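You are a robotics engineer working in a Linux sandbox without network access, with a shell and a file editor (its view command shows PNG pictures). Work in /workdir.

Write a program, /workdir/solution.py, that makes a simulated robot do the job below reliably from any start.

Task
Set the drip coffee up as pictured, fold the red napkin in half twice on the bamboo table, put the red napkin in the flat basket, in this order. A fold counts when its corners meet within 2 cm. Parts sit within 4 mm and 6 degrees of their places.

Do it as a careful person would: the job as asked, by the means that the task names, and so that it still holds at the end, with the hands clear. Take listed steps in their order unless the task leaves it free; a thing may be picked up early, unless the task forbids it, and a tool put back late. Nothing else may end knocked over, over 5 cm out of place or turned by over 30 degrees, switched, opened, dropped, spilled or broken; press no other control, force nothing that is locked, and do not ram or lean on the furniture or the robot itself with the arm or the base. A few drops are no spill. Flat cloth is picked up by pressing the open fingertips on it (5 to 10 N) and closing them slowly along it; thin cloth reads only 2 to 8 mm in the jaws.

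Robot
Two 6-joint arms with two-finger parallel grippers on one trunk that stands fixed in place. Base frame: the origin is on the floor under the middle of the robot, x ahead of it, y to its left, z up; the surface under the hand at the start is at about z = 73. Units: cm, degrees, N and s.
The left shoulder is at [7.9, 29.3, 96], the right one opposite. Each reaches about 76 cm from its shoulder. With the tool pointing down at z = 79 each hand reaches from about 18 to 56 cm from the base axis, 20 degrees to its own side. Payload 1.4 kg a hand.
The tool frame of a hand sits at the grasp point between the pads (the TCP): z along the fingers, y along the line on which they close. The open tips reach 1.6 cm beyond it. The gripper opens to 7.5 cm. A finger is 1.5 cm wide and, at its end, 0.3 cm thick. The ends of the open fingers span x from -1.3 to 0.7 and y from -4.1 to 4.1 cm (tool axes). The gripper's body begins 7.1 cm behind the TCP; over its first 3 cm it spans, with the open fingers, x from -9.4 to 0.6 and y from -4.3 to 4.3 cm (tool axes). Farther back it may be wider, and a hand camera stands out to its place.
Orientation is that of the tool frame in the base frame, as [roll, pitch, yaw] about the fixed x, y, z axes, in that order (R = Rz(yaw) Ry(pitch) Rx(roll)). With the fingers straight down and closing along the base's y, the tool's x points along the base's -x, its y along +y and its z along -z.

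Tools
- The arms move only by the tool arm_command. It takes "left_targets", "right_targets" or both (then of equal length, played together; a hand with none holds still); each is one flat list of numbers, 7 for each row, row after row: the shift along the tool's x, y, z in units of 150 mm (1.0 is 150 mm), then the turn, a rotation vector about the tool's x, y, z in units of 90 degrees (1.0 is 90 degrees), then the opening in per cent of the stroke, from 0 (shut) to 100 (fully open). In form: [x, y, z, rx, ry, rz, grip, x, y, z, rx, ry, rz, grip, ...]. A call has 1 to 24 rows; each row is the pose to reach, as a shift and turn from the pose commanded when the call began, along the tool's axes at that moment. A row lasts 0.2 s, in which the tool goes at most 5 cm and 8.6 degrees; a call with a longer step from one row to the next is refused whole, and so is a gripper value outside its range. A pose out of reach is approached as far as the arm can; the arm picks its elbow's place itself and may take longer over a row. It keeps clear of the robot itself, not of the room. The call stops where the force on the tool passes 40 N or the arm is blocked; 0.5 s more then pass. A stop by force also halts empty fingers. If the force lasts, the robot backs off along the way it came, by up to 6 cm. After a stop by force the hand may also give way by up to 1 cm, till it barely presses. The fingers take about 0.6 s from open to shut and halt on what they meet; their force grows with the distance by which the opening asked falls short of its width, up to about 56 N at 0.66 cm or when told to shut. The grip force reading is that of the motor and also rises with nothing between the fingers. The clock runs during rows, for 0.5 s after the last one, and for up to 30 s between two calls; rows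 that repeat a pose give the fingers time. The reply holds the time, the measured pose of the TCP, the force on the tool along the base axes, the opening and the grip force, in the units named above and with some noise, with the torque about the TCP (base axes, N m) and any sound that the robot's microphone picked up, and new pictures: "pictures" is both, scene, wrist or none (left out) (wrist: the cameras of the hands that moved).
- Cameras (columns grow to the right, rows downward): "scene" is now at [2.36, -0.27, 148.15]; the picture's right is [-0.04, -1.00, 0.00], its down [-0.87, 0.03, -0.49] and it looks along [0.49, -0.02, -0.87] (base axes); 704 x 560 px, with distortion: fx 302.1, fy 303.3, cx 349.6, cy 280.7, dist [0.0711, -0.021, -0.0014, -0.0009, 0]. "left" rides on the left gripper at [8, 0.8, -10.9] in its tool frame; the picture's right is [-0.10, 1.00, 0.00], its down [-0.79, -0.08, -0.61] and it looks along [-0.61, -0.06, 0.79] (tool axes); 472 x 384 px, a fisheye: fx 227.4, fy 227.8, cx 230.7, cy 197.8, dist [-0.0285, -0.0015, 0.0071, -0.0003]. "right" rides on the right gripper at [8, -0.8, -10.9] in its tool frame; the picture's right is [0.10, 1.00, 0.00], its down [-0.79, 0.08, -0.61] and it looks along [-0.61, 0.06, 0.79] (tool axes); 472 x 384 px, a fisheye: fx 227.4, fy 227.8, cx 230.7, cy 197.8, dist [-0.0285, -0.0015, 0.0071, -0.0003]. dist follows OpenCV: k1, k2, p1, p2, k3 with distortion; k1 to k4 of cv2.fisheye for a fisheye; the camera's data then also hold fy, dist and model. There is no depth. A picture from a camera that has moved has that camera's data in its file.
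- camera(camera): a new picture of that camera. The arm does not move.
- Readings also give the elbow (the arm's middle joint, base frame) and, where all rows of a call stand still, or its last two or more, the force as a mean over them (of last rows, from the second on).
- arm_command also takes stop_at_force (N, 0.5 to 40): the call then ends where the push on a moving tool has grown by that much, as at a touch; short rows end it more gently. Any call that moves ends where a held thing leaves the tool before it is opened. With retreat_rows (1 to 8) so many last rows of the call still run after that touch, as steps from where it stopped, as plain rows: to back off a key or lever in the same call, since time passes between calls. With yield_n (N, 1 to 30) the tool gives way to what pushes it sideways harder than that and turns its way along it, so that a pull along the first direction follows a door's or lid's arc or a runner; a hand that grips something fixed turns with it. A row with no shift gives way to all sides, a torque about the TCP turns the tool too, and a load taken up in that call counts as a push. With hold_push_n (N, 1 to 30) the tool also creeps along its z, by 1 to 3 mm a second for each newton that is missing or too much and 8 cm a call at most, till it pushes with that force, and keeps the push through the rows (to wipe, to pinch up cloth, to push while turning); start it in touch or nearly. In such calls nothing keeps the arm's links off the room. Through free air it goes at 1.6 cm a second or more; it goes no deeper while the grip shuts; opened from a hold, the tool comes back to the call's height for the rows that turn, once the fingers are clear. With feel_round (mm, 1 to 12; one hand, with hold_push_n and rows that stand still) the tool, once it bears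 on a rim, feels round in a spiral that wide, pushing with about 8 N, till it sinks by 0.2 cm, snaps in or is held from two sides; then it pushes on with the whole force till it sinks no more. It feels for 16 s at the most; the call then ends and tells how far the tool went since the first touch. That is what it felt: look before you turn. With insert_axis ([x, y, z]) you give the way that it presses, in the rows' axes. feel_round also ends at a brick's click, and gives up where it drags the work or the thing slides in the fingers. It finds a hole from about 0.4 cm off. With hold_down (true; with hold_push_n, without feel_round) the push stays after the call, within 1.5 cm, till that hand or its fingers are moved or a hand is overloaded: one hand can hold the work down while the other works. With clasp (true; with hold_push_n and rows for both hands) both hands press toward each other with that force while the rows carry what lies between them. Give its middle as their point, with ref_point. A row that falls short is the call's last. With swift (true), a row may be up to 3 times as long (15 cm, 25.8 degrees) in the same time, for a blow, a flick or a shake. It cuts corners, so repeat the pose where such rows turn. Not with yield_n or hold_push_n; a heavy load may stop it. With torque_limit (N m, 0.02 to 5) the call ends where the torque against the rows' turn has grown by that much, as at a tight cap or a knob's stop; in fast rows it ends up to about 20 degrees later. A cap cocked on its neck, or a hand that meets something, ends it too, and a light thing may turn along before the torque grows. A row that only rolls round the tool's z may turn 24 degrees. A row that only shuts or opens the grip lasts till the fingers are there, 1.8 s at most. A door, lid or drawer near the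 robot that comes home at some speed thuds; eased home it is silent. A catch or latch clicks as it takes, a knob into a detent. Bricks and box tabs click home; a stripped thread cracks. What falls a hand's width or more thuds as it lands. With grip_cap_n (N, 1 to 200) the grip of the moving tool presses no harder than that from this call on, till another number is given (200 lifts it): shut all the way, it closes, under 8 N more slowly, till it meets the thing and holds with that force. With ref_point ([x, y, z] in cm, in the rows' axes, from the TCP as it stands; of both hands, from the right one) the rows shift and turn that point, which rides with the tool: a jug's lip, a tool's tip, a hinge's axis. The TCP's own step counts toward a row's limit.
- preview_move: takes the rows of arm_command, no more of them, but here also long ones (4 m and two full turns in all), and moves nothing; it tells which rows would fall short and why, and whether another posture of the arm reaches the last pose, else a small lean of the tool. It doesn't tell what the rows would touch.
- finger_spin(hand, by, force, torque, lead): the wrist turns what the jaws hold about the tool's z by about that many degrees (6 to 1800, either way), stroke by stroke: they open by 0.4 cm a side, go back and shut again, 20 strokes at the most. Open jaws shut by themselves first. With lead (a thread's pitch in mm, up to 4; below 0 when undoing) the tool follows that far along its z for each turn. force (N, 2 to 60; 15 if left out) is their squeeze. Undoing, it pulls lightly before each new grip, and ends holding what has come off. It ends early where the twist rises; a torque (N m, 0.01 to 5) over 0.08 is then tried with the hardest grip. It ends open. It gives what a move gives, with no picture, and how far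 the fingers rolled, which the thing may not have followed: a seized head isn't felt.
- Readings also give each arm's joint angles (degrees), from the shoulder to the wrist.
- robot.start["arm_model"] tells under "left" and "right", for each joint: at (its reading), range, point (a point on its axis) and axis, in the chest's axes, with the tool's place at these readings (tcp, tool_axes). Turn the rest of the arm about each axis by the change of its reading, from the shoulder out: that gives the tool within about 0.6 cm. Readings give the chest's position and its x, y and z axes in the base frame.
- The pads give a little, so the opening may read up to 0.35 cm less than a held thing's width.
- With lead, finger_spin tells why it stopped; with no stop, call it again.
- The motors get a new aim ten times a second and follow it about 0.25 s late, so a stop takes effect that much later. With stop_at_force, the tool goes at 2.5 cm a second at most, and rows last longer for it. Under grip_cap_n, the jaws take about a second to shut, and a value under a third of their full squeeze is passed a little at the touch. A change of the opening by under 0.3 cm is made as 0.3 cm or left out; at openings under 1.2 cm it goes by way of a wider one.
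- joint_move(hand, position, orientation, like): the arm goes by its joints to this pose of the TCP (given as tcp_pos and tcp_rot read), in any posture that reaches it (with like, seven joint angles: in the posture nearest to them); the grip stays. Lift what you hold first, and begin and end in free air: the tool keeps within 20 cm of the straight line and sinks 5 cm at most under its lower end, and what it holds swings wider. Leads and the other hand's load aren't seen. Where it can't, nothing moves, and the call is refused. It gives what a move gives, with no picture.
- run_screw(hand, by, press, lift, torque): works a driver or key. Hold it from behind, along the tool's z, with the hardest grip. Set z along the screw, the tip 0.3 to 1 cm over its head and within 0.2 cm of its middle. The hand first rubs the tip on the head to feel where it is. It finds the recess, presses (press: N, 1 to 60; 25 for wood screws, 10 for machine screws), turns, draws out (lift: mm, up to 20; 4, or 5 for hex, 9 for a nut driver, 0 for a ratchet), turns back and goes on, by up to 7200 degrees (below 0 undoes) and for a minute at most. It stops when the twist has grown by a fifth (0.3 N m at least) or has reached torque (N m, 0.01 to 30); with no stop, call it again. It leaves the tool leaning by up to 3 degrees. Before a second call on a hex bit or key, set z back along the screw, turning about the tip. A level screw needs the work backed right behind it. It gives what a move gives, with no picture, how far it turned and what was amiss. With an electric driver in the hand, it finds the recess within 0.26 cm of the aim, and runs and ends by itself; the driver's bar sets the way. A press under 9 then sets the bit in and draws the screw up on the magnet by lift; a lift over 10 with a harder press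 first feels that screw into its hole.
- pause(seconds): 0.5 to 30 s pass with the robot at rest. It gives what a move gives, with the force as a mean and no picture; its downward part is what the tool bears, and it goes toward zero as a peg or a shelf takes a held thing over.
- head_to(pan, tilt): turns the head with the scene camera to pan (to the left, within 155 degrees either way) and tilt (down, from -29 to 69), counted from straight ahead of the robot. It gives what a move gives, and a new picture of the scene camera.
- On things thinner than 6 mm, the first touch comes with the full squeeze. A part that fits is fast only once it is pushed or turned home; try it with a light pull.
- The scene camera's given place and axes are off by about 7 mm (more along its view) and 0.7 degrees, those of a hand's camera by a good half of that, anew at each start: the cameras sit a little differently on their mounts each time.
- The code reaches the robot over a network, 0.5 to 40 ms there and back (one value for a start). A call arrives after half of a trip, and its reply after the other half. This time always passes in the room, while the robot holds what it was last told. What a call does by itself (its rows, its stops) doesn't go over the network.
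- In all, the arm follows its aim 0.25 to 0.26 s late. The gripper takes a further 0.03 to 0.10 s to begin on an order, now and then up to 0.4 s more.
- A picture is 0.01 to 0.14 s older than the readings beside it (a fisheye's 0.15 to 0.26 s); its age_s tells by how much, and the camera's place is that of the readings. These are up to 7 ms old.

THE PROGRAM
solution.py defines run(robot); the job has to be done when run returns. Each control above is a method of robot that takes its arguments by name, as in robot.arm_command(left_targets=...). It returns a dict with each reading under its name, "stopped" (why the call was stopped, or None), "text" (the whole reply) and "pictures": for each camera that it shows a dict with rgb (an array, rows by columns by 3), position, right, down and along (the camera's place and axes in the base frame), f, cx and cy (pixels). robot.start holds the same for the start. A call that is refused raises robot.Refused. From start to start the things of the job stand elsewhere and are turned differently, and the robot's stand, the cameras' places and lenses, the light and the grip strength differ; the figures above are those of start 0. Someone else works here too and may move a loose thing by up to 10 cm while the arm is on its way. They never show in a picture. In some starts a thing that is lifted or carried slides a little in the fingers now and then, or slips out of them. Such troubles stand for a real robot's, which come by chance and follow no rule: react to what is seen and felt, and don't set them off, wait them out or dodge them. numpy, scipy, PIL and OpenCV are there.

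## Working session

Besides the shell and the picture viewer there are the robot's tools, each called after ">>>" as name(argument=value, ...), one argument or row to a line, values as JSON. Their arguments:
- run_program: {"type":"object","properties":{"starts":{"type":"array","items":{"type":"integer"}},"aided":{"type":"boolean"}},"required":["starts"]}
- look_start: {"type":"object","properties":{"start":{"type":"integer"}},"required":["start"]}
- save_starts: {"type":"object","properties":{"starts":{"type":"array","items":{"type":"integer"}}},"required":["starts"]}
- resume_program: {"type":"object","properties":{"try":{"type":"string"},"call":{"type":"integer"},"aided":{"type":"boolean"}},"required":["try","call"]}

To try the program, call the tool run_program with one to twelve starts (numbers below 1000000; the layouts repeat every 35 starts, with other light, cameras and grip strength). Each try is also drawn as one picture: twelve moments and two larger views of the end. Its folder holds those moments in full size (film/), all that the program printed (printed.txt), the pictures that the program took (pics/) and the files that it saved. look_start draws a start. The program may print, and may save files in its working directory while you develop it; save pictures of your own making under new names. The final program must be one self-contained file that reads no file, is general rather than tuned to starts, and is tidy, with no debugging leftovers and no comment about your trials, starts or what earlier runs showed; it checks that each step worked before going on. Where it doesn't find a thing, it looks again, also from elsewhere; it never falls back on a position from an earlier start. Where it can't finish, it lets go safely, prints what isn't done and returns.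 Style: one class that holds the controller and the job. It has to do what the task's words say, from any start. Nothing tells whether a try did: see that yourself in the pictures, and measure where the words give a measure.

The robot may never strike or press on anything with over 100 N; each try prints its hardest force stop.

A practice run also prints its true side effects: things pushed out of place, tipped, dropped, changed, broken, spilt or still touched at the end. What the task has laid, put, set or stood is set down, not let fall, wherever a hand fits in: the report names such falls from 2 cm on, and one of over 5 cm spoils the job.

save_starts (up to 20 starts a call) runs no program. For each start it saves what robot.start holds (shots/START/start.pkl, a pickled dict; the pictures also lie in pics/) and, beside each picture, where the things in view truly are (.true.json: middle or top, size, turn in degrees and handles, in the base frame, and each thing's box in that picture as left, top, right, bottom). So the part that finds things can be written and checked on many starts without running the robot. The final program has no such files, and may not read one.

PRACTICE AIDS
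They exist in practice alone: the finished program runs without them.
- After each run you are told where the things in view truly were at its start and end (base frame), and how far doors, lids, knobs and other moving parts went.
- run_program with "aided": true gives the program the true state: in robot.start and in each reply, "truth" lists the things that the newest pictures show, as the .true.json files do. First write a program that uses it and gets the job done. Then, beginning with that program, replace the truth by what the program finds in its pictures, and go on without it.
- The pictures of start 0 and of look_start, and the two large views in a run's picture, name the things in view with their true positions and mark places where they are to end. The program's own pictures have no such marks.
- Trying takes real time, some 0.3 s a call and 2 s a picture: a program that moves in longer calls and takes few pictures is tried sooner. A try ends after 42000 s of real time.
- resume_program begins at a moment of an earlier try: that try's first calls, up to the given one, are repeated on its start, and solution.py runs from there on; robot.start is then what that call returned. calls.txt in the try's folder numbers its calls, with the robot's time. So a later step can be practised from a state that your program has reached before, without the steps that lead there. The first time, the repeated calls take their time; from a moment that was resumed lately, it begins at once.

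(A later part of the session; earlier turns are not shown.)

```bash
cd /workdir; cat src/70_napkin.py
```

```text
    # ------------------------------------------------------------ the napkin

    def find_napkin(self):
        """Looks the table over and finds the napkin; returns its length along its yaw and its width."""
        self.survey()
        picture, eye = self.pictures['scene'], self.eye('scene')
        spots = cloth_spots(picture, eye)
        if len(spots) * PITCH ** 2 < 100:
            raise RuntimeError('not found: napkin')
        self.corners, frame = cloth_corners(spots, self.yaw)
        self.cloth, self.yaw = spots[::7], heading(frame[:2, 0])
        self.edge = self.edge or table_edge(picture, eye, frame[1, 3])
        return np.ptp(carry(invert(frame), spots)[:, :2], axis=0)

    def fit_open_napkin(self):
        for quarter in range(4):
            yaw = heading(self.corners[2:].sum(0) - self.corners[:2].sum(0)) + 90 * quarter
            self.put('napkin', flat_frame(self.cloth.mean(0), yaw), [0.5, 0.5, 0.02, 0.1, 0.1, 2])
            if self.see('scene', 'napkin'):
                self.corners = np.roll(carry(self.pose('napkin'), CORNERS), quarter, 0)
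                return
        del self.anchor['napkin']

    def spot_corner(self, hand, frame, side, within):
        """The shift that puts a frame on a corner in a hand's last picture, or None. The cloth lies toward x and side."""
        picture, eye = self.pictures[hand], self.eye(hand)
        spots = carry(invert(frame), cloth_spots(picture, eye))[:, :2] * [1, side]
        spots = spots[(abs(spots - 1.5) < within + 2).all(1)]
        if len(spots) < 40:
            return None
        corner = spots[np.argmin(spots.sum(1))]
        for axis in (0, 1):
            along = spots[abs(spots[:, 1 - axis] - corner[1 - axis] - 1.3) < 0.7]
            corner[axis] = np.quantile(along[:, axis], 0.02) if len(along) else corner[axis]
        found = frame @ shift(corner[0], side * corner[1])
        around = carry(invert(eye) @ found, [[x, side * y, 0] for x, y in itertools.product((-0.9, 0, 1), repeat=2)])
        if abs(corner).max() < within and sample(picture['clear'], project(picture, around)).min() > 0.9:
            return (found - frame)[:3, 3]
        return None

    def spot_edges(self, hand, frame, side, within):
        """Does the same by the edges that meet at the corner, which a finger may hide."""
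        spots = carry(invert(frame), cloth_spots(self.pictures[hand], self.eye(hand)))[:, :2] * [1, side]
        spots = spots[(spots < 10).all(1)]
        corner = np.quantile(spots, 0.015, axis=0) if len(spots) * PITCH ** 2 > 35 else np.full(2, np.inf)
        return frame[:3, :2] @ (corner * [1, side]) if abs(corner).max() < within else None

    def track(self, frames, doubts, side, hem=True):
        """Corrects the hands' frames on their corners; a corner not yet seen moves with the other."""
        spot = self.spot_corner if hem else self.spot_edges
        steps = {hand: spot(hand, frames[hand], side * SIDE[hand], doubt) for hand, doubt in doubts.items()}
        for (hand, step), other in zip(steps.items(), reversed(steps.values())):
            if step is not None:
                frames[hand], doubts[hand] = shift(*step) @ frames[hand], max(doubts[hand] / 2, 1.5)
            elif other is not None and doubts[hand] > 3:
                frames[hand] = shift(*other) @ frames[hand]
            else:
                doubts[hand] = min(1.5 * doubts[hand], 6)

    def lead(self, *aims, level=(), upright=10, onward=(0, 0, 0), **options):
        """Moves the hands' fingertips through spots, each hand tilted so that it has room there and a step onward."""
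        ways = {hand: [] for hand in aims[0]}
        for aim in aims:
            tools, tilts = ease(aim, self.poses(), self.tilts, level, self.tools(), 0, upright, onward)
            self.tilts.update(tilts)
            for hand, way in ways.items():
                way.append(self.reading_for(hand, tools[hand]))
        if not self.glide(ways, **options):
            for hand in ways:
                self.settle(hand)
            self.glide({hand: way[-1:] for hand, way in ways.items()}, **options)
            if self.reading['stopped'] or max(norm((tools[hand] - self.tool(hand))[:3, 3]) for hand in ways) > 3:
                raise RuntimeError('the arms did not get to where they were sent')
        return tools

    def press(self, ways, shares, force):
        """Presses open fingers down and rolls each hand until both bear, the one toward its way the more by a share."""
        rolls, steps = dict.fromkeys(ways, 0.0), dict.fromkeys(ways, 1.2)
        for tries in range(V['levels']):
            rows = {}
            for hand, roll in rolls.items():
                tips = shift(*carry(self.aim[hand], TIPS)) @ turn(2, heading(ways[hand]))
                rows[hand] = [(tips @ turn(1, roll) @ invert(tips) @ self.aim[hand], self.gap[hand])] * (5 if tries else 10)
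            self.play(rows, hold_push_n=force)
            for hand, before in rolls.items():
                miss = shares[hand] - self.lever(hand, ways[hand]) / (self.gap[hand] / 2)
                steps[hand] *= 0.6 if miss * before < 0 else 1
                rolls[hand] = np.sign(miss) * steps[hand] * (abs(miss) > 0.5)
            self.levelled(ways, rolls)
            if not any(rolls.values()):
                break
        for hand in (hand for hand, roll in rolls.items() if shares[hand] and not roll):
            self.learn(lambda x: self.on_table(hand, ways[hand], x), hand)

    def on_table(self, hand, way, x):
        """The misfit of a pressed hand whose finger toward way stands on the cloth, and the other on the table."""
        tool = self.tool(hand, x)
        roll = np.degrees(tool[2, 1]) * np.sign(tool[:3, 1] @ way)
        return np.array([(carry(tool, TIPS)[2] - TABLE - 0.05) / 0.25, (roll - 1.3) / 1.0])

    def lever(self, hand, way):
        """How far toward way from the middle of the fingertips the table bears on them."""
        push = np.array(self.reading[hand + '_force'])
        moment = 100 * np.array(self.reading[hand + '_moment']) - np.cross(self.tool(hand)[:3, :3] @ TIPS, push)
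        return moment @ np.cross(way, [0, 0, 1]) / max(push[2], 3)

    def levelled(self, *args):
        pass

    def holds_cloth(self, hand):
        return self.gap[hand] == 0 and 0.07 < self.reading[hand + '_finger_gap'] < 2.0 and not self.load(hand)

    def pinch(self, frames, doubts, facings, spots, layers, upright=10, across=()):
        """Gathers cloth between the fingers and lifts it a little. Returns where in their frames the hands hold it.

        Each hand has a frame on a corner, with x into the cloth, and a spot in it. There its inner finger stands, while
        the outer one sweeps up the hem from the table. The hands in across close across the corner, round their spots.
        """
        def way(hand):
            return (frames[hand] @ turn(2, -45 * SIDE[hand] * (hand in across)))[:3, 0]

        def aim(hand):
            return carry(frames[hand], [*spots[hand], 0]) - way(hand) * gaps[hand] / 2 * hem[hand], heading(way(hand)) + 90 * facings[hand]

        def over(hand, z):
            (spot, yaw), (swing, lean, _) = aim(hand), self.tilts[hand]
            back = z * np.tan(np.radians(lean)) + 0.012 * lean
            return tips_pose(spot + carry(turn(2, yaw + swing), [-back, 0, z]), yaw + swing, lean, -(1 + 0.8 * layers) * hem[hand] * facings[hand])

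        def tilt(guesses):
            self.tilts.update(ease({hand: aim(hand) for hand in frames}, self.poses(), guesses, frames, self.tools(), max(gaps.values()), upright)[1])

        def closing(hand, start, share):
            pose, gap = gathering(self.aim[hand], way(hand), start, start * share, V['thick'] * (layers - 1) * hem[hand], V['follow'] * hem[hand])
            drift = V['drift'] * (layers == 2) * (0.6 + 2.4 * np.tan(np.radians(self.tilts[hand][1]))) * (start - gap) / gaps[hand]
            return shift(*carry(turn(2, aim(hand)[1]), [-drift, 0, 0])) @ pose, gap

        height, hem = 0.5 * layers - 0.3, {hand: hand not in across for hand in frames}
        gaps = {hand: V['gap1'] if hem[hand] else min(2.83 * spots[hand][0] + V['wider'], 7.4) for hand in frames}
        tilt(None)
        for hand in frames:
            self.travel(hand, over(hand, 9), gap=gaps[hand], look=True)
        for z in (height + 4, height + 1):
            self.track(frames, doubts, 1, layers < 4)
            tilt(self.tilts)
            self.glide({hand: [self.reading_for(hand, over(hand, z))] for hand in frames}, speed=2.0, look=True)
        self.anchor.pop('napkin', None)
        self.track(frames, doubts, 1, layers < 4)
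        if max(doubts.values()) >= 6:
            raise RuntimeError("the napkin's corner is not where it was")
        for hand, _ in itertools.product(frames, range(2)):
            if norm((over(hand, height + 0.7) - self.tool(hand))[:2, 3]) > 0.2:
                self.nudge(hand, over(hand, height + 0.7))
        held = {hand: spots[hand] + (carry(self.tool(hand), TIPS) - carry(over(hand, height + 0.7), TIPS)) @ frame[:3, :2]
                for hand, frame in frames.items()}
        self.press({hand: way(hand) for hand in frames}, {hand: V['share'] * hem[hand] for hand in frames}, V['force'])
        self.pressed(frames, held, spots, V['force'])
        for _ in range(4):
            starts = {hand: self.reading[hand + '_finger_gap'] for hand in frames}
            shares = [*np.linspace(1, 0, int(max(starts.values()) / 0.35) + 2)[1:], 0, 0]
            if self.play({hand: [closing(hand, starts[hand], share) for share in shares] for hand in frames}, look=True, hold_push_n=V['force']):
                break
        self.rise(frames, 3, 0)
        if not all(map(self.holds_cloth, frames)):
            raise RuntimeError('the fingers did not catch the napkin')
        return held

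    def pressed(self, frames, held, deep, force):
        self.play({hand: [(self.aim[hand], self.gap[hand])] for hand in frames}, look=True, hold_push_n=force)

    def near_corners(self):
        """A frame in the middle of the near side with x along the napkin, and like frames on that side's ends."""
        yaw = heading(self.corners[2:].sum(0) - self.corners[:2].sum(0))
        return flat_frame(self.corners[:2].mean(0), yaw), {hand: flat_frame(corner, yaw) for hand, corner in zip(SIDE, self.corners)}

    def align(self, tools):
        for (hand, goal), _ in itertools.product(tools.items(), range(2)):
            if abs(goal - self.tool(hand))[:3, 3].max() > 0.25:
                self.nudge(hand, goal)

    def slacken(self, frames):
        """Shifts the hands' frames toward each other, by more than the taut cloth holds the hands back."""
        way = turn(2, heading(carry(self.tool('left'), TIPS) - carry(self.tool('right'), TIPS)))[:3, 0]
        pull = np.mean([side * way @ (self.read(hand) - self.aim[hand])[:3, 3] for hand, side in SIDE.items()])
        for hand, side in SIDE.items():
            frames[hand] = shift(*side * way * (pull + V['slack']) * (pull > 0.15)) @ frames[hand]

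    def open_toward(self, moves, opening):
        """Opens the fingers while each hand makes a small move."""
        shares = [*np.linspace(0, 1, int(4 + max(map(norm, moves.values()))) + 1)[1:], 1]
        if not self.play({hand: [(shift(*move * share) @ self.aim[hand], opening * share) for share in shares] for hand, move in moves.items()}, look=True):
            self.play({hand: [(self.aim[hand], opening)] * 3 for hand in moves}, look=True)

    def rise(self, hands, height, gap=None):
        self.glide({hand: [shift(z=height) @ self.aim[hand]] for hand in hands}, gap=gap, speed=1.5, look=True)
        for hand in hands:
            self.settle(hand)

    def touch(self, aims, onward, gap=0.0, roll=0.0):
        """Presses fingertips on the cloth at spots, the hands leaning as little as lets them move onward."""
        ends = {hand: (spot + onward, yaw) for hand, (spot, yaw) in aims.items()}
        self.tilts.update(ease(ends, self.poses(), None, aims, self.tools(), 3, V['lean4'])[1])
        for z in (6, 2.2):
            poses = {}
            for hand, (spot, yaw) in aims.items():
                swing, lean, _ = self.tilts[hand]
                poses[hand] = tips_pose(spot + carry(turn(2, yaw + swing), [-z * np.tan(np.radians(lean)), 0, z]), yaw + swing, lean, roll)
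            self.glide({hand: [self.reading_for(hand, pose)] for hand, pose in poses.items()}, gap=gap, speed=2.0, look=z < 3)
        self.align(poses)
        self.play({hand: [(self.aim[hand], gap)] * 10 for hand in aims}, look=True, hold_push_n=V['force2'])

    def smooth(self, hand, corner, inset):
        """Strokes a creased hem flat toward a corner, a frame with x into the cloth.

        One finger holds the cloth down while the other, a little higher, opens over the hem.
        """
        way, start, lift = corner[:3, 0], V['gap4'], V['lift4']
        spot = carry(corner, [V['behind'] - start / 2, inset, 0])
        self.touch({hand: (spot, heading(way) + 90)}, -3 * way, start, np.degrees(lift / (start + 0.3)))
        gaps = np.minimum(np.arange(start + 0.4, V['behind'] + V['past'] + 0.8, 0.4), V['behind'] + V['past'])
        self.play({hand: [gathering(self.aim[hand], way, start, gap, -lift, V['follow4']) for gap in gaps]}, look=True, hold_push_n=V['force2'])

    def slide(self, aims, way):
        """Presses shut fingers on the napkin and draws it over the table."""
        self.touch(aims, way)
        self.glide({hand: [shift(*way) @ self.aim[hand]] for hand in aims}, speed=0.8, hold_push_n=V['force2'])
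        self.rise(aims, 8)
        self.corners += way

    def draw_back(self):
        """Slides the open napkin away from the table's edge and the trunk until there is room to pinch its near hem."""
        start, facings = self.near_corners()[0], {'left': -0.5, 'right': 0.5}
        way = start[:3, 0] * (max(self.edge + V['room1'], V['near1']) - self.corners[:2, 0].min())
        if way[0] > 1.5:
            self.anchor.pop('napkin', None)
            for hand, pose in ease(line_aims(start, 11, 12, 26, facings), self.poses())[0].items():
                self.travel(hand, pose, gap=0)
            self.slide(line_aims(start, 13, 0, 22, facings), way)

    def first_fold(self):
        """Lifts the napkin by its near corners, lays its lower half down and the upper half back on it."""
        def turned(aims):
            return {hand: (spot, yaw - V['turn1'] * (hand in across)) for hand, (spot, yaw) in aims.items()}

        def aims(frame, x, z):
            return turned(line_aims(frame, x, z, width, facings))

        def over(x, z):
            return turned({hand: (carry(frame, [V['hold1'][hand == 'right'] + x, held[hand][1] + V['bias1'][hand == 'right'], z]), heading(site[:2, 0]) + 90) for hand, frame in ends.items()})

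        self.fit_open_napkin()
        self.draw_back()
        facings, site = {'left': 1, 'right': 1}, strip_site(self.poses(), self.edge, self.corners[:, 1].max())
        start, frames = self.near_corners()
        lean, across = ease(line_aims(site, 4, 3, 27.5, facings), self.poses(), None, SIDE)[1]['left'][1], ['right'] * bool(V['cone'])
        spots = {hand: (V['cone'], V['cone']) if hand in across else (V['deep1'], SIDE[hand] * inset) for hand, inset in zip(SIDE, V['inset1'])}
        held = self.pinch(frames, dict.fromkeys(SIDE, 4), facings, spots, 1, np.clip(lean - 5, 10, V['up1']), across)
        width, hang = norm(self.corners[0] - self.corners[1]) + held['left'][1] - held['right'][1] - V['cone'], SQUARE - 2.6
        self.lead(aims(start, 4, 6), aims(start, 7, 17), aims(start, 9, hang + 2), speed=2.0, look=True)
        self.lead(*(aims(blend(start @ shift(9), site @ shift(-2), share), 0, hang + 2) for share in (0.25, 0.5, 0.75, 1)), speed=2.0, look=True)
        self.lead(aims(site, 3.5, hang - 3), aims(site, 10, hang - 10), aims(site, 17, hang - 17), speed=1.5, look=True)
        ends = {hand: site @ shift(y=-SIDE[hand] * SQUARE / 2) for hand in SIDE}
        doubts = dict.fromkeys(SIDE, 6)
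        for x, z in (*V['way1'], (0, V['low1'])):
            self.track(ends, doubts, 1)
            self.lead(over(x, z), level=SIDE if z < 5 else (), speed=1.5, look=True)
        self.slacken(ends)
        self.align(self.lead(over(0, V['low1']), level=SIDE, speed=1.0))
        self.open_toward({hand: -site[:3, 0] * V['fore1'] * (hand not in across) for hand in SIDE}, V['open1'])
        self.retire(SIDE, 6)
        self.yaw = heading(site[:2, 1])

    def second_fold(self):
        """Lifts the strip's near end over to its far end, and smooths the pinched hem down."""
        def over(x, z, hands=SIDE):
            return {hand: (carry(ends[hand], [held[hand][0] - x, V['wide2'] * (hand == 'right') - held[hand][1] - V['out2'], z]),
                           heading(start[:2, 0]) + 90 * facings[hand]) for hand in hands}

        facings, held = {'left': -1, 'right': 1}, {}
        start, frames = self.near_corners()
        for hand in list(SIDE)[::V['order']]:
            held |= self.pinch({hand: frames[hand]}, {hand: 5}, facings, {hand: (V['deep2'], SIDE[hand] * V['inset2'][hand == 'right'])}, 2, V['up2'])
            if len(held) == 1:
                self.go(hand, tips_pose([*carry(self.tool(hand), TIPS)[:2], TABLE + V['wait2']], heading(start[:2, 0]) + 90 * facings[hand], V['lean2']), speed=2.0)
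        back = max(self.corners[2:, 0].mean() - max(V['far'], self.edge + 18), 0)
        ends = dict.fromkeys(SIDE, flat_frame(self.corners[3] - back * start[:3, 0], heading(start[:2, 0]) + 180))
        self.lead(over(-21.5, 6), speed=1.5, look=True)
        self.lead(over(-17.5, 10), over(-11, 11), speed=1.5, look=True)
        doubts, style = {'left': 7}, dict(level=['left'], upright=V['up3'], onward=start[:3, 0] * V['fore2'])
        for x, z in (*V['way2'], (V['over2'], V['low2'])):
            self.track(ends, doubts, -1)
            ends['right'] = ends['left']
            self.lead(over(x, z), **style, speed=1.5, look=True)
        self.slacken(ends)
        for hand in ('right', 'left'):
            self.align(self.lead(over(V['over2'], V['low2'], [hand]), **style, speed=1.5, look=True))
            self.open_toward({hand: style['onward']}, V['open2'])
            self.retire([hand], 7, {hand} - {'left'})
        self.smooth('left', ends['left'], V['inset4'])
        self.retire(['left'], 8)

    def take_corners(self, hand):
        """Pinches across the folded napkin's open corner. Returns a frame under the fingers, with x away from the cloth."""
        side, frame = SIDE[hand], flat_frame(self.corners[3], self.yaw + 45 + 135 * SIDE[hand])
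        self.pinch({hand: frame}, {hand: 5}, {hand: -side}, {hand: (V['deep3'], side * V['deep3'])}, 4, across=[hand])
        return flat_frame(carry(self.tool(hand), TIPS), self.yaw + 45)

    def fold(self):
        """Folds the napkin until its outline is that of four layers."""
        for _ in range(3):
            length, width = self.find_napkin()
            if max(length, width) < 21:
                return
            if length < 26 or 21 < width < 26:
                break
            (self.first_fold if width > 21 else self.second_fold)()
        raise RuntimeError('the napkin does not lie fit for folding')

    def retire(self, hands, height, leaving=None):
        """Takes hands up off the cloth, and then those that are leaving toward their own sides."""
        self.rise(hands, height)
        aims = {}
        for hand in hands if leaving is None else leaving:
            spot, yaw = carry(self.tool(hand), TIPS), heading(-self.tool(hand)[:2, 0])
            aims[hand] = np.array([0.55 * spot[0] + 16, spot[1] - V['aside'] * SIDE[hand], TABLE + 17]), 0.6 * yaw
        if aims:
            self.lead(aims)

    def swivel(self, start, end):
        """Slides and turns the folded napkin from one frame to another under the left hand's open fingertips."""
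        def way(yaw, z=0.0):
            frames = (blend(start, end, share) for share in np.linspace(0, 1, 5))
            return [tips_pose(carry(frame, [0, 0, z]), heading(frame[:2, 0]) + yaw, V['lean5']) for frame in frames]

        poses, gap = self.poses(), V['gap5']
        yaw = min(range(-180, 180, 10), key=lambda yaw: sum(norm(strains('left', pose, gap, poses)) + 0.01 * abs(joints('left', pose)[5]) for pose in way(yaw)))
        self.travel('left', way(yaw, 7)[0], gap=gap, look=True)
        self.go('left', way(yaw, 2.5)[0], speed=2.0)
        for share in np.linspace(0, 1, V['stages'] + 1)[1:]:
            self.press({'left': self.tool('left')[:3, 1] * [1, 1, 0]}, {'left': 0}, V['force5'])
            before = blend(start, end, share - 1 / V['stages'])
            steps = (blend(start, end, share - rest / V['stages']) for rest in (0.5, 0))
            self.go('left', *(step @ invert(before) @ self.tool('left') for step in steps), speed=V['speed5'], look=True, hold_push_n=V['force5'])
        self.retire(['left'], 7)
        self.yaw += 0.8 * untwist(invert(start) @ end)[5]

    def line_up(self):
        """Brings the folded napkin before the server, within the right hand's reach and with its open corner ahead."""
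        x = self.edge + V['lane']
        for _ in range(3):
            start = flat_frame(self.cloth.mean(0), self.yaw)
            end = flat_frame([x, max(30 - np.sqrt(49 ** 2 - (x - 6) ** 2), -8)], self.yaw if V['hang'] else V['yaw5'])
            if norm((end - start)[:3, 3]) < 5 and abs(untwist(invert(start) @ end)[5]) < 20:
                return
            self.swivel(start, end)
            self.find_napkin()

    def draw_into_basket(self):
        """Draws the folded napkin by its corners over the table and along the basket's diagonal over the rim."""
        start, basket = self.take_corners('right'), self.pose('basket')
        end = flat_frame(basket[:3, 3], (heading(basket[:2, 0]) + 45) % 90 - 90)
        if V['hang']:
            self.lead(trail('right', start, -1, 7), trail('right', start, -5, 15), trail('right', start, -8, 22), upright=30, speed=1.5, look=True)
            self.lead(trail('right', flat_frame([self.edge + 9, end[1, 3] + 18], 0), 0, 23), trail('right', end, -8, 23), upright=30, speed=1.5, look=True)
            self.lead(trail('right', end, -7.5, 19), trail('right', end, 0, 11), upright=25, speed=1.0, look=True)
        else:
            x = max(self.edge + V['lane'] - 1.5, 27)
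            bend = flat_frame(carry(end, [(x - end[0, 3]) / end[0, 0], 0, 0]), -70)
            gate = flat_frame([x + 1, min(max(bend[1, 3] + 5, end[1, 3] + 16), start[1, 3] - 4)], -80)
            self.lead(trail('right', start, 2, V['high4']), trail('right', gate, 0, V['high4']), speed=V['speed3'], look=True)
            self.lead(trail('right', bend, 0, V['high5']), speed=V['speed3'], look=True)
        self.lead(trail('right', end, 4, V['high5']), trail('right', end, V['end3'] - 1, V['high5'] - 1.5), speed=V['speed3'], look=True)
        self.align(self.lead(trail('right', end, V['end3'], V['low3'] + 0.5), level=['right'], speed=1.0, look=True))
        self.open_toward({'right': np.zeros(3)}, V['open3'])
        self.rise(['right'], 8)
        self.yaw = heading(end[:2, 0]) - 45

    def share_in_basket(self):
        self.find_napkin()
        return np.mean(abs(carry(invert(self.pose('basket')), self.cloth)[:, :2]).max(1) < 11)

    def stow(self):
        if self.share_in_basket() < 0.1:
            self.line_up()
            self.draw_into_basket()
        if self.share_in_basket() < 0.9:
            raise RuntimeError('the napkin does not lie in the basket')
```

```bash
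cd /workdir; cat src/50_class.py
```

```text
# ---------------------------------------------------------------- the controller and the job

# The filter's blocks of six numbers, each with its mean and standard deviation at the start. A joint's
# error is an offset, a sag under its load, a lag behind its last motion, and a play that any move renews.
ARM_ERRORS = {'offset': ([0] * 6, [1.5, 1.5, 1.5, 2, 2, 3]),
              'sag': ([0, 0.03, 0.1, 0.8, 0.8, 0], [0, 0.12, 0.25, 0.7, 0.7, 0.2]),
              'lag': ([0.12, 0.03, 0.03, 0, 0.05, 0.05], [0.06, 0.05, 0.06, 0.06, 0.07, 0.05]),
              'play': ([0] * 6, [0.07, 0.08, 0.1, 0.2, 0.25, 0.15]),
              'mount': ([0] * 6, [0.25, 0.25, 0.45, 0.4, 0.4, 0.4])}
BLOCKS = {'scene': ([0] * 6, [0.7, 0.7, 1.0, 0.7, 0.7, 0.7]), 'glance': ([0] * 6, [0.08] * 6),
          **{(hand, kind): prior for hand in SIDE for kind, prior in ARM_ERRORS.items()},
          **{name: ([0] * 6, [0] * 6) for name in (*RINGS, 'napkin')}}
SLOT = {key: slice(6 * i, 6 * i + 6) for i, key in enumerate(BLOCKS)}
# The share of a thing's edges that a picture has to show for it to count as seen.
SEEN = {'server': 0.47, 'phin': 0.5, 'lid': 0.55, 'tea': 0.5, 'press': 0.5, 'pot': 0.45, 'tumbler': 0.4,
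        'basket': 0.45, 'napkin': 0.55}
# The score that a search's find has to reach.
FOUND = {'server': 0.5, 'phin': 0.35, 'lid': 0.45, 'tea': 0.18, 'press': 0.38, 'pot': 0.25, 'tumbler': 0.24, 'basket': 0.38}


class Job:
    """A step that can't be done raises RuntimeError; the job then lets go, looks again and tries anew."""

    def __init__(self, robot):
        self.robot, self.reading = robot, robot.start
        self.x = np.concatenate([mean for mean, _ in BLOCKS.values()]).astype(float)
        self.spread = np.diag(np.concatenate([sigma for _, sigma in BLOCKS.values()]) ** 2)
        self.anchor, self.holder, self.fixtures, self.missed = {}, {}, {'table': shift(z=TABLE)}, set(FOUND)
        self.aim = {hand: self.read(hand) for hand in SIDE}
        self.gap = {hand: self.reading[hand + '_finger_gap'] for hand in SIDE}
        self.q = {hand: joints(hand, self.read(hand)) for hand in SIDE}
        self.loads = {hand: joint_loads(hand, self.q[hand]) for hand in SIDE}
        self.sense = {hand: np.zeros(6) for hand in SIDE}
        self.mount = {hand: invert(self.read(hand)) @ camera_pose(robot.start['pictures'][hand]) for hand in SIDE}
        self.pictures, self.placed, self.adrift, self.tilts = {}, [], set(), {}
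        self.cloth = self.corners = self.edge = self.origin = None
        self.yaw = 0.0

    # ------------------------------------------------------------ the belief

    def read(self, hand):
        roll, pitch, yaw = self.reading[hand + '_tcp_rot']
        return shift(*self.reading[hand + '_tcp_pos']) @ turn(2, yaw) @ turn(1, pitch) @ turn(0, roll)

    def joint_errors(self, hand, x, loads):
        offset, sag, lag, play = (x[SLOT[hand, kind]] for kind in ('offset', 'sag', 'lag', 'play'))
        return offset + sag * loads - lag * self.sense[hand] + play

    def tool(self, hand, x=None):
        """Where the hand truly is."""
        x = self.x if x is None else x
        return links(hand, self.q[hand] + self.joint_errors(hand, x, self.loads[hand]))[-1]

    def tools(self):
        return {hand: self.tool(hand) for hand in SIDE}

    def reading_for(self, hand, pose):
        """What the hand reads when it truly is at pose."""
        q = joints(hand, pose)
        return links(hand, q - self.joint_errors(hand, self.x, joint_loads(hand, q)))[-1]

    def eye(self, camera, x=None):
        x = self.x if x is None else x
        if camera == 'scene':
            return self.pictures['scene']['pose'] @ twist(x[SLOT['scene']] + x[SLOT['glance']])
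        return self.tool(camera, x) @ self.mount[camera] @ twist(x[SLOT[camera, 'mount']])

    def pose(self, name, x=None):
        x = self.x if x is None else x
        local = self.anchor[name] @ twist(x[SLOT[name]])
        return self.tool(self.holder[name], x) @ local if self.holder.get(name) else local

    def poses(self):
        return {**self.fixtures, **{name: self.pose(name) for name in self.anchor}}

    def columns(self, *owners):
        """The filter's entries that belong to these things, hands or cameras."""
        owners += ('glance',) * ('scene' in owners) + tuple(self.holder.get(owner) for owner in owners)
        return [i for key, slot in SLOT.items() if (key if isinstance(key, str) else key[0]) in owners
                for i in range(slot.start, slot.stop)]

    def learn(self, miss, *owners):
        """Updates the filter with the knowledge that miss(x) is a standard normal error."""
        prior = self.x
        for _ in range(3):
            value, slope = derive(miss, self.x, self.columns(*owners))
            gain = np.linalg.solve(slope @ self.spread @ slope.T + np.eye(len(value)), slope @ self.spread).T
            before, self.x = self.x, prior - gain @ (value - slope @ (self.x - prior))
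            if abs(self.x - before).max() < 0.3:
                break
        rest = np.eye(len(prior)) - gain @ slope
        self.spread = rest @ self.spread @ rest.T + gain @ gain.T

    def forget(self, key, kept, sigma):
        """Keeps only a share of what is known of a block, and adds new doubt."""
        slot, kept = SLOT[key], np.broadcast_to(kept, 6)
        self.x[slot] *= kept
        self.spread[slot] *= kept[:, None]
        self.spread[:, slot] *= kept
        self.spread[slot, slot] += np.diag(np.square(sigma))

    def put(self, name, pose, sigma):
        self.anchor[name], self.holder[name] = pose, None
        self.forget(name, 0, sigma)

    def loosen(self, name, slide, angle):
        """Allows for a thing's having moved: over its support, or between the pads."""
        if self.holder[name]:
            lever = invert(self.anchor[name]) @ shift(*PAD)
            slope = derive(lambda v: untwist(lever @ twist(v) @ invert(lever)), np.zeros(6), range(6))[1]
            slope *= [slide, 0.005, slide, angle / 10, angle, angle / 10]
            self.spread[SLOT[name], SLOT[name]] += slope @ slope.T
        elif self.pose(name)[2, 3] > TABLE + 0.6:
            self.forget(name, 1, [slide / 2, slide / 2, slide / 2, angle, angle, 0])
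        else:
            self.forget(name, 1, [slide, slide, 0, 0, 0, angle])

    def hand_over(self, name, holder):
        """Lets a thing ride with a hand from now on, or with none."""
        def local(x):
            return (invert(self.tool(holder, x)) if holder else np.eye(4)) @ self.pose(name, x)

        anchor, change = local(self.x), np.eye(len(self.x))
        change[SLOT[name]] = derive(lambda x: untwist(invert(anchor) @ local(x)), self.x, self.columns(name, holder))[1]
        self.spread = change @ self.spread @ change.T
        self.x[SLOT[name]] = 0
        self.anchor[name], self.holder[name] = anchor, holder

    def note(self, reply):
        self.reading = reply
        for hand in SIDE:
            q = joints(hand, self.read(hand))
            moved, self.q[hand] = q - self.q[hand], q
            if abs(moved).max() > 0.12:
                self.loads[hand] = joint_loads(hand, q)
                self.sense[hand] = np.clip(self.sense[hand] + moved / 0.2, -1, 1)
                kept = np.exp(-abs(moved) / 1.0 - 0.1)
                self.forget((hand, 'play'), kept, np.sqrt(1 - kept ** 2) * ARM_ERRORS['play'][1])
                self.forget((hand, 'offset'), 1, np.full(6, 0.015 * np.sqrt(abs(moved).max())))
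                for name in (name for name, holder in self.holder.items() if holder == hand):
                    self.loosen(name, 0.02 + 0.003 * abs(moved).max(), 0.2 + 0.03 * abs(moved).max())

    # ------------------------------------------------------------ looking

    def develop(self, camera, picture):
        picture = self.pictures[camera] = dict(picture, planes=colour_planes(picture['rgb']))
        if camera == 'scene':
            picture.update(pose=camera_pose(picture), clear=np.ones(picture['planes'].shape[:2], np.float32))
            self.forget('glance', 0, BLOCKS['glance'][1])
        else:
            tool = invert(self.eye(camera)) @ self.tool(camera)
            picture['clear'] = hand_mask(picture, tool, self.reading[camera + '_finger_gap'])
        picture['tint'] = table_tint(picture)
        return picture

    def register(self, picture, relative, edges_at, enough, *owners):
        """Fits edges whose pose in the camera's frame is relative(x), and learns from them if enough are found."""
        guess = relative(self.x)
        slope = derive(lambda x: untwist(invert(guess) @ relative(x)), self.x, self.columns(*owners))[1]
        pose, share, evidence = fit_edges(picture, guess, slope @ self.spread @ slope.T, edges_at)
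        if share >= enough:
            self.learn(lambda x: evidence[0] @ untwist(invert(pose) @ relative(x)) - evidence[1], *owners)
        return share >= enough

    def see_fingers(self, hand, picture):
        """Learns from the fingers' outline how the camera sits on the hand."""
        picture = dict(picture, planes=colour_planes(picture['rgb']), clear=np.ones(picture['rgb'].shape[:2], 'f4'))
        edges = finger_edges(self.reading[hand + '_finger_gap'])
        return self.register(picture, lambda x: invert(self.mount[hand] @ twist(x[SLOT[hand, 'mount']])),
                             lambda _: edges, 0.6, hand)

    def see(self, camera, name):
        """Looks for a thing in a camera's last picture: True if seen, False if it isn't there, None if unsure."""
        picture, eye, poses = self.pictures[camera], self.eye(camera), self.poses()

        def edges_at(pose):
            edges = unhidden_edges(name, {**poses, name: eye @ pose}, eye[:3, 3])
            if len(edges) == 0:
                return edges
            return edges[sample(picture['clear'], project(picture, carry(pose, edges[:, :3]))) > 0.9]

        def relative(x):
            return invert(self.eye(camera, x)) @ self.pose(name, x)

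        guess = relative(self.x)
        shown, whole = len(edges_at(guess)), len(thing_edges(name, invert(guess)[:3, 3]))
        if shown < max(10, 0.3 * whole):
            return None
        if self.register(picture, relative, edges_at, SEEN[name], camera, name):
            return True
        if name in self.placed or self.sunk(name) or shown < 0.6 * whole and not self.holder[name]:
            return None
        spread = self.spread.copy()
        self.loosen(name, 0.8, 6)
        if self.register(picture, relative, edges_at, SEEN[name] + 0.1, camera, name):
            return True
        self.spread = spread
        return False

    def observe(self, camera, picture):
        """Updates the belief from a picture."""
        self.develop(camera, picture)
        for name in SEEN:
            seen = self.see(camera, name) if name in self.anchor else None
            if seen is not None:
                self.missed = self.missed - {name} if seen else self.missed | {name}

    def search(self, camera, strictness=1.0):
        """Searches the table in a camera's last picture for the missed things; tells whether all are found."""
        for name in FOUND:
            if name not in self.missed or self.holder.get(name):
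                continue
            others = {other: self.pose(other) for other in self.anchor.keys() - self.missed - set(self.placed)}
            for score, pose in find_on_table(self.pictures[camera], self.eye(camera), name):
                middle = np.append(carry(pose, [0, 0, 0.6]), 1.0)
                if score > FOUND[name] * strictness and middle[0] > (self.edge or 0) - 3 and all(
                        distance(middle, *other) > 0 for other in others.items() if other[0] in FOUND):
                    self.put(name, pose, [1, 1, 0.02, 0.1, 0.1, 3])
                    if self.see(camera, name) or strictness == 1:
                        self.missed.discard(name)
                        break
            for part in self.placed if name == 'server' else []:
                self.put(part, seat(part, self.poses()), [0.5, 0.5, 0.1, 1.5, 1.5, 0])
        return not self.missed & {name for name in FOUND if not self.holder.get(name)}

    def survey(self):
        """Parks the hands and finds what is not where it was thought to be: with the scene camera, then with a hand's."""
        for pan, tilt, aside in ((-6, 58, 0), (-14, 62, 5), (4, 54, 8)):
            for hand in sorted(SIDE, key=lambda hand: self.read(hand)[0, 3]):
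                self.park(hand, aside)
            self.note(self.robot.head_to(pan=pan, tilt=tilt))
            self.observe('scene', self.reading['pictures']['scene'])
            if self.search('scene'):
                return
        for x, y in [] if self.load('right') else itertools.product((28, 42), (-35, -18, 0)):
            self.travel('right', tool_pose([x, y, 96], heading(outward('right', [x, y]))), look=True)
            if self.search('right', 0.7):
                return
        raise RuntimeError('not found: ' + ', '.join(sorted(self.missed)))

    # ------------------------------------------------------------ moving

    def play(self, rows, look=False, **options):
        """Sends rows of (commanded pose, opening in cm) for one or both hands; tells whether all of them ran."""
        count = len(next(iter(rows.values())))
        for first in range(0, count, 24):
            targets = {}
            for hand, line in rows.items():
                back = invert(self.aim[hand])
                targets[hand + '_targets'] = [
                    float(value) for pose, gap in line[first:first + 24]
                    for value in (*untwist(back @ pose) / np.repeat([15, 90], 3), np.clip(100 * gap / STROKE, 0, 100))]
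            last = first + 24 >= count
            self.note(self.robot.arm_command(pictures='wrist' if look and last else 'none', **targets, **options))
            cut = self.reading['stopped'] or 'out of reach' in self.reading['text']
            for hand, line in rows.items():
                self.aim[hand], self.gap[hand] = line[first:first + 24][-1]
                if cut or 'hold_push_n' in options:
                    self.aim[hand] = self.read(hand)
                    self.adrift.add(hand)
            for name, holder in self.holder.items():
                if holder and self.gap[holder] == 0 and not self.holds(holder, GRIPS[name][0]):
                    self.hand_over(name, None)
                    self.put(name, shift(*self.pose(name)[:2, 3], TABLE), [2, 2, 0.02, 0.1, 0.1, 3])
                    self.missed.add(name)
                    raise RuntimeError(f'the {name} slipped out of the fingers')
            if cut:
                return False
        for hand in rows if look else []:
            self.observe(hand, self.reading['pictures'][hand])
        return True

    def settle(self, hand):
        """Makes the commanded pose known again after a call that left it unknown. For free air only."""
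        if hand in self.adrift:
            self.aim[hand] = self.read(hand)
            with contextlib.suppress(self.robot.Refused):
                self.note(self.robot.joint_move(hand=hand, position=self.reading[hand + '_tcp_pos'],
                                                orientation=self.reading[hand + '_tcp_rot'],
                                                like=self.reading[hand + '_joint angles']))
                self.adrift.discard(hand)

    def glide(self, ways, gap=None, speed=3.0, look=False, rest=0, **options):
        """Moves hands together through commanded poses, easing into and out of each."""
        rows = {hand: [] for hand in ways}
        for leg in range(len(next(iter(ways.values())))):
            ends = {hand: ([self.aim[hand]] + way)[leg:leg + 2] for hand, way in ways.items()}
            if all(abs(a - b).max() < 1e-3 for a, b in ends.values()):
                continue
            cruise = max(steps_between(a, b, speed, 2.7 * speed) for a, b in ends.values())
            pace = np.minimum(1, (np.minimum(np.arange(cruise + 2), np.arange(cruise + 2)[::-1]) + 1) / 3)
            pace = pace if cruise > 1 else np.ones(1)
            for hand, (a, b) in ends.items():
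                rows[hand] += [blend(a, b, share) for share in np.cumsum(pace) / pace.sum()]
        for hand, line in rows.items():
            line += [ways[hand][-1]] * max(rest, 2 * look, len(line) == 0)
        return self.play({hand: [(pose, self.gap[hand] if gap is None else gap) for pose in line]
                          for hand, line in rows.items()}, look, **options)

    def go(self, hand, *poses, **options):
        """Moves a hand through true poses."""
        return self.glide({hand: [self.reading_for(hand, pose) for pose in poses]}, **options)

    def nudge(self, hand, pose, wiggle=0.0, **options):
        """Corrects a hand by what it lacks of a true pose nearby, so that friction is made up for.

        The command never lies more than a light push under the hand. A wiggle circles round it on the way.
        """
        wanted = self.reading_for(hand, pose)
        lead = untwist(invert(wanted) @ self.aim[hand] @ invert(self.tool(hand)) @ pose)
        lead *= np.repeat([min(1, 1.0 / (norm(lead[:3]) + 1e-9)), min(1, 1.0 / (norm(lead[3:]) + 1e-9))], 3)
        aim = wanted @ twist(lead)
        aim[2, 3] = max(aim[2, 3], self.read(hand)[2, 3] - 1.1)
        if wiggle:
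            phases = np.linspace(0, np.pi, 22)
            way = [shift(*wiggle * np.sin(a) ** 0.5 * turn(2, np.degrees(6 * a))[:2, 0]) @ aim for a in phases[:-1]]
            return self.play({hand: [(pose, self.gap[hand]) for pose in way + [aim] * 3]}, **options)
        return self.glide({hand: [aim]}, **{'speed': 0.7, **options})

    def load(self, hand):
        for name, holder in self.holder.items():
            if holder == hand:
                return name, invert(self.tool(hand)) @ self.pose(name)
        return None

    def travel(self, hand, goal, spared=(), **options):
        """Takes a hand to a true pose, over whatever stands between."""
        gap = max(self.reading[hand + '_finger_gap'], options.get('gap') or 0)
        way, _ = plan_route(hand, self.tools(), goal, gap, self.poses(), spared, self.load(hand))
        if hand in self.adrift or options.get('gap', STROKE) < gap - 0.1:
            self.go(hand, way.pop(0))
            self.settle(hand)
        if not self.go(hand, *way, **options):
            raise RuntimeError('the arm did not get to where it was sent')

    def park(self, hand, aside=0):
        """Takes a hand out of the scene camera's way; what it holds stays upright."""
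        goal = tool_pose([22 - aside / 2, -(41 + aside) * SIDE[hand], 100], -20 * SIDE[hand])
        if self.load(hand):
            lean = np.degrees(np.arccos(-self.tool(hand)[2, 2]))
            goal = tool_pose([28, -(50 + aside) * SIDE[hand], 93], -40 * SIDE[hand], lean)
        if norm((self.tool(hand) - goal)[:3, 3]) > 3.5:
            self.travel(hand, goal)

    def fingers(self, hand, gap, rows=3, **options):
        line = [(self.aim[hand], value) for value in np.linspace(self.reading[hand + '_finger_gap'], gap, rows + 1)[1:]]
        return self.play({hand: line + line[-1:] * 2}, **options)
```

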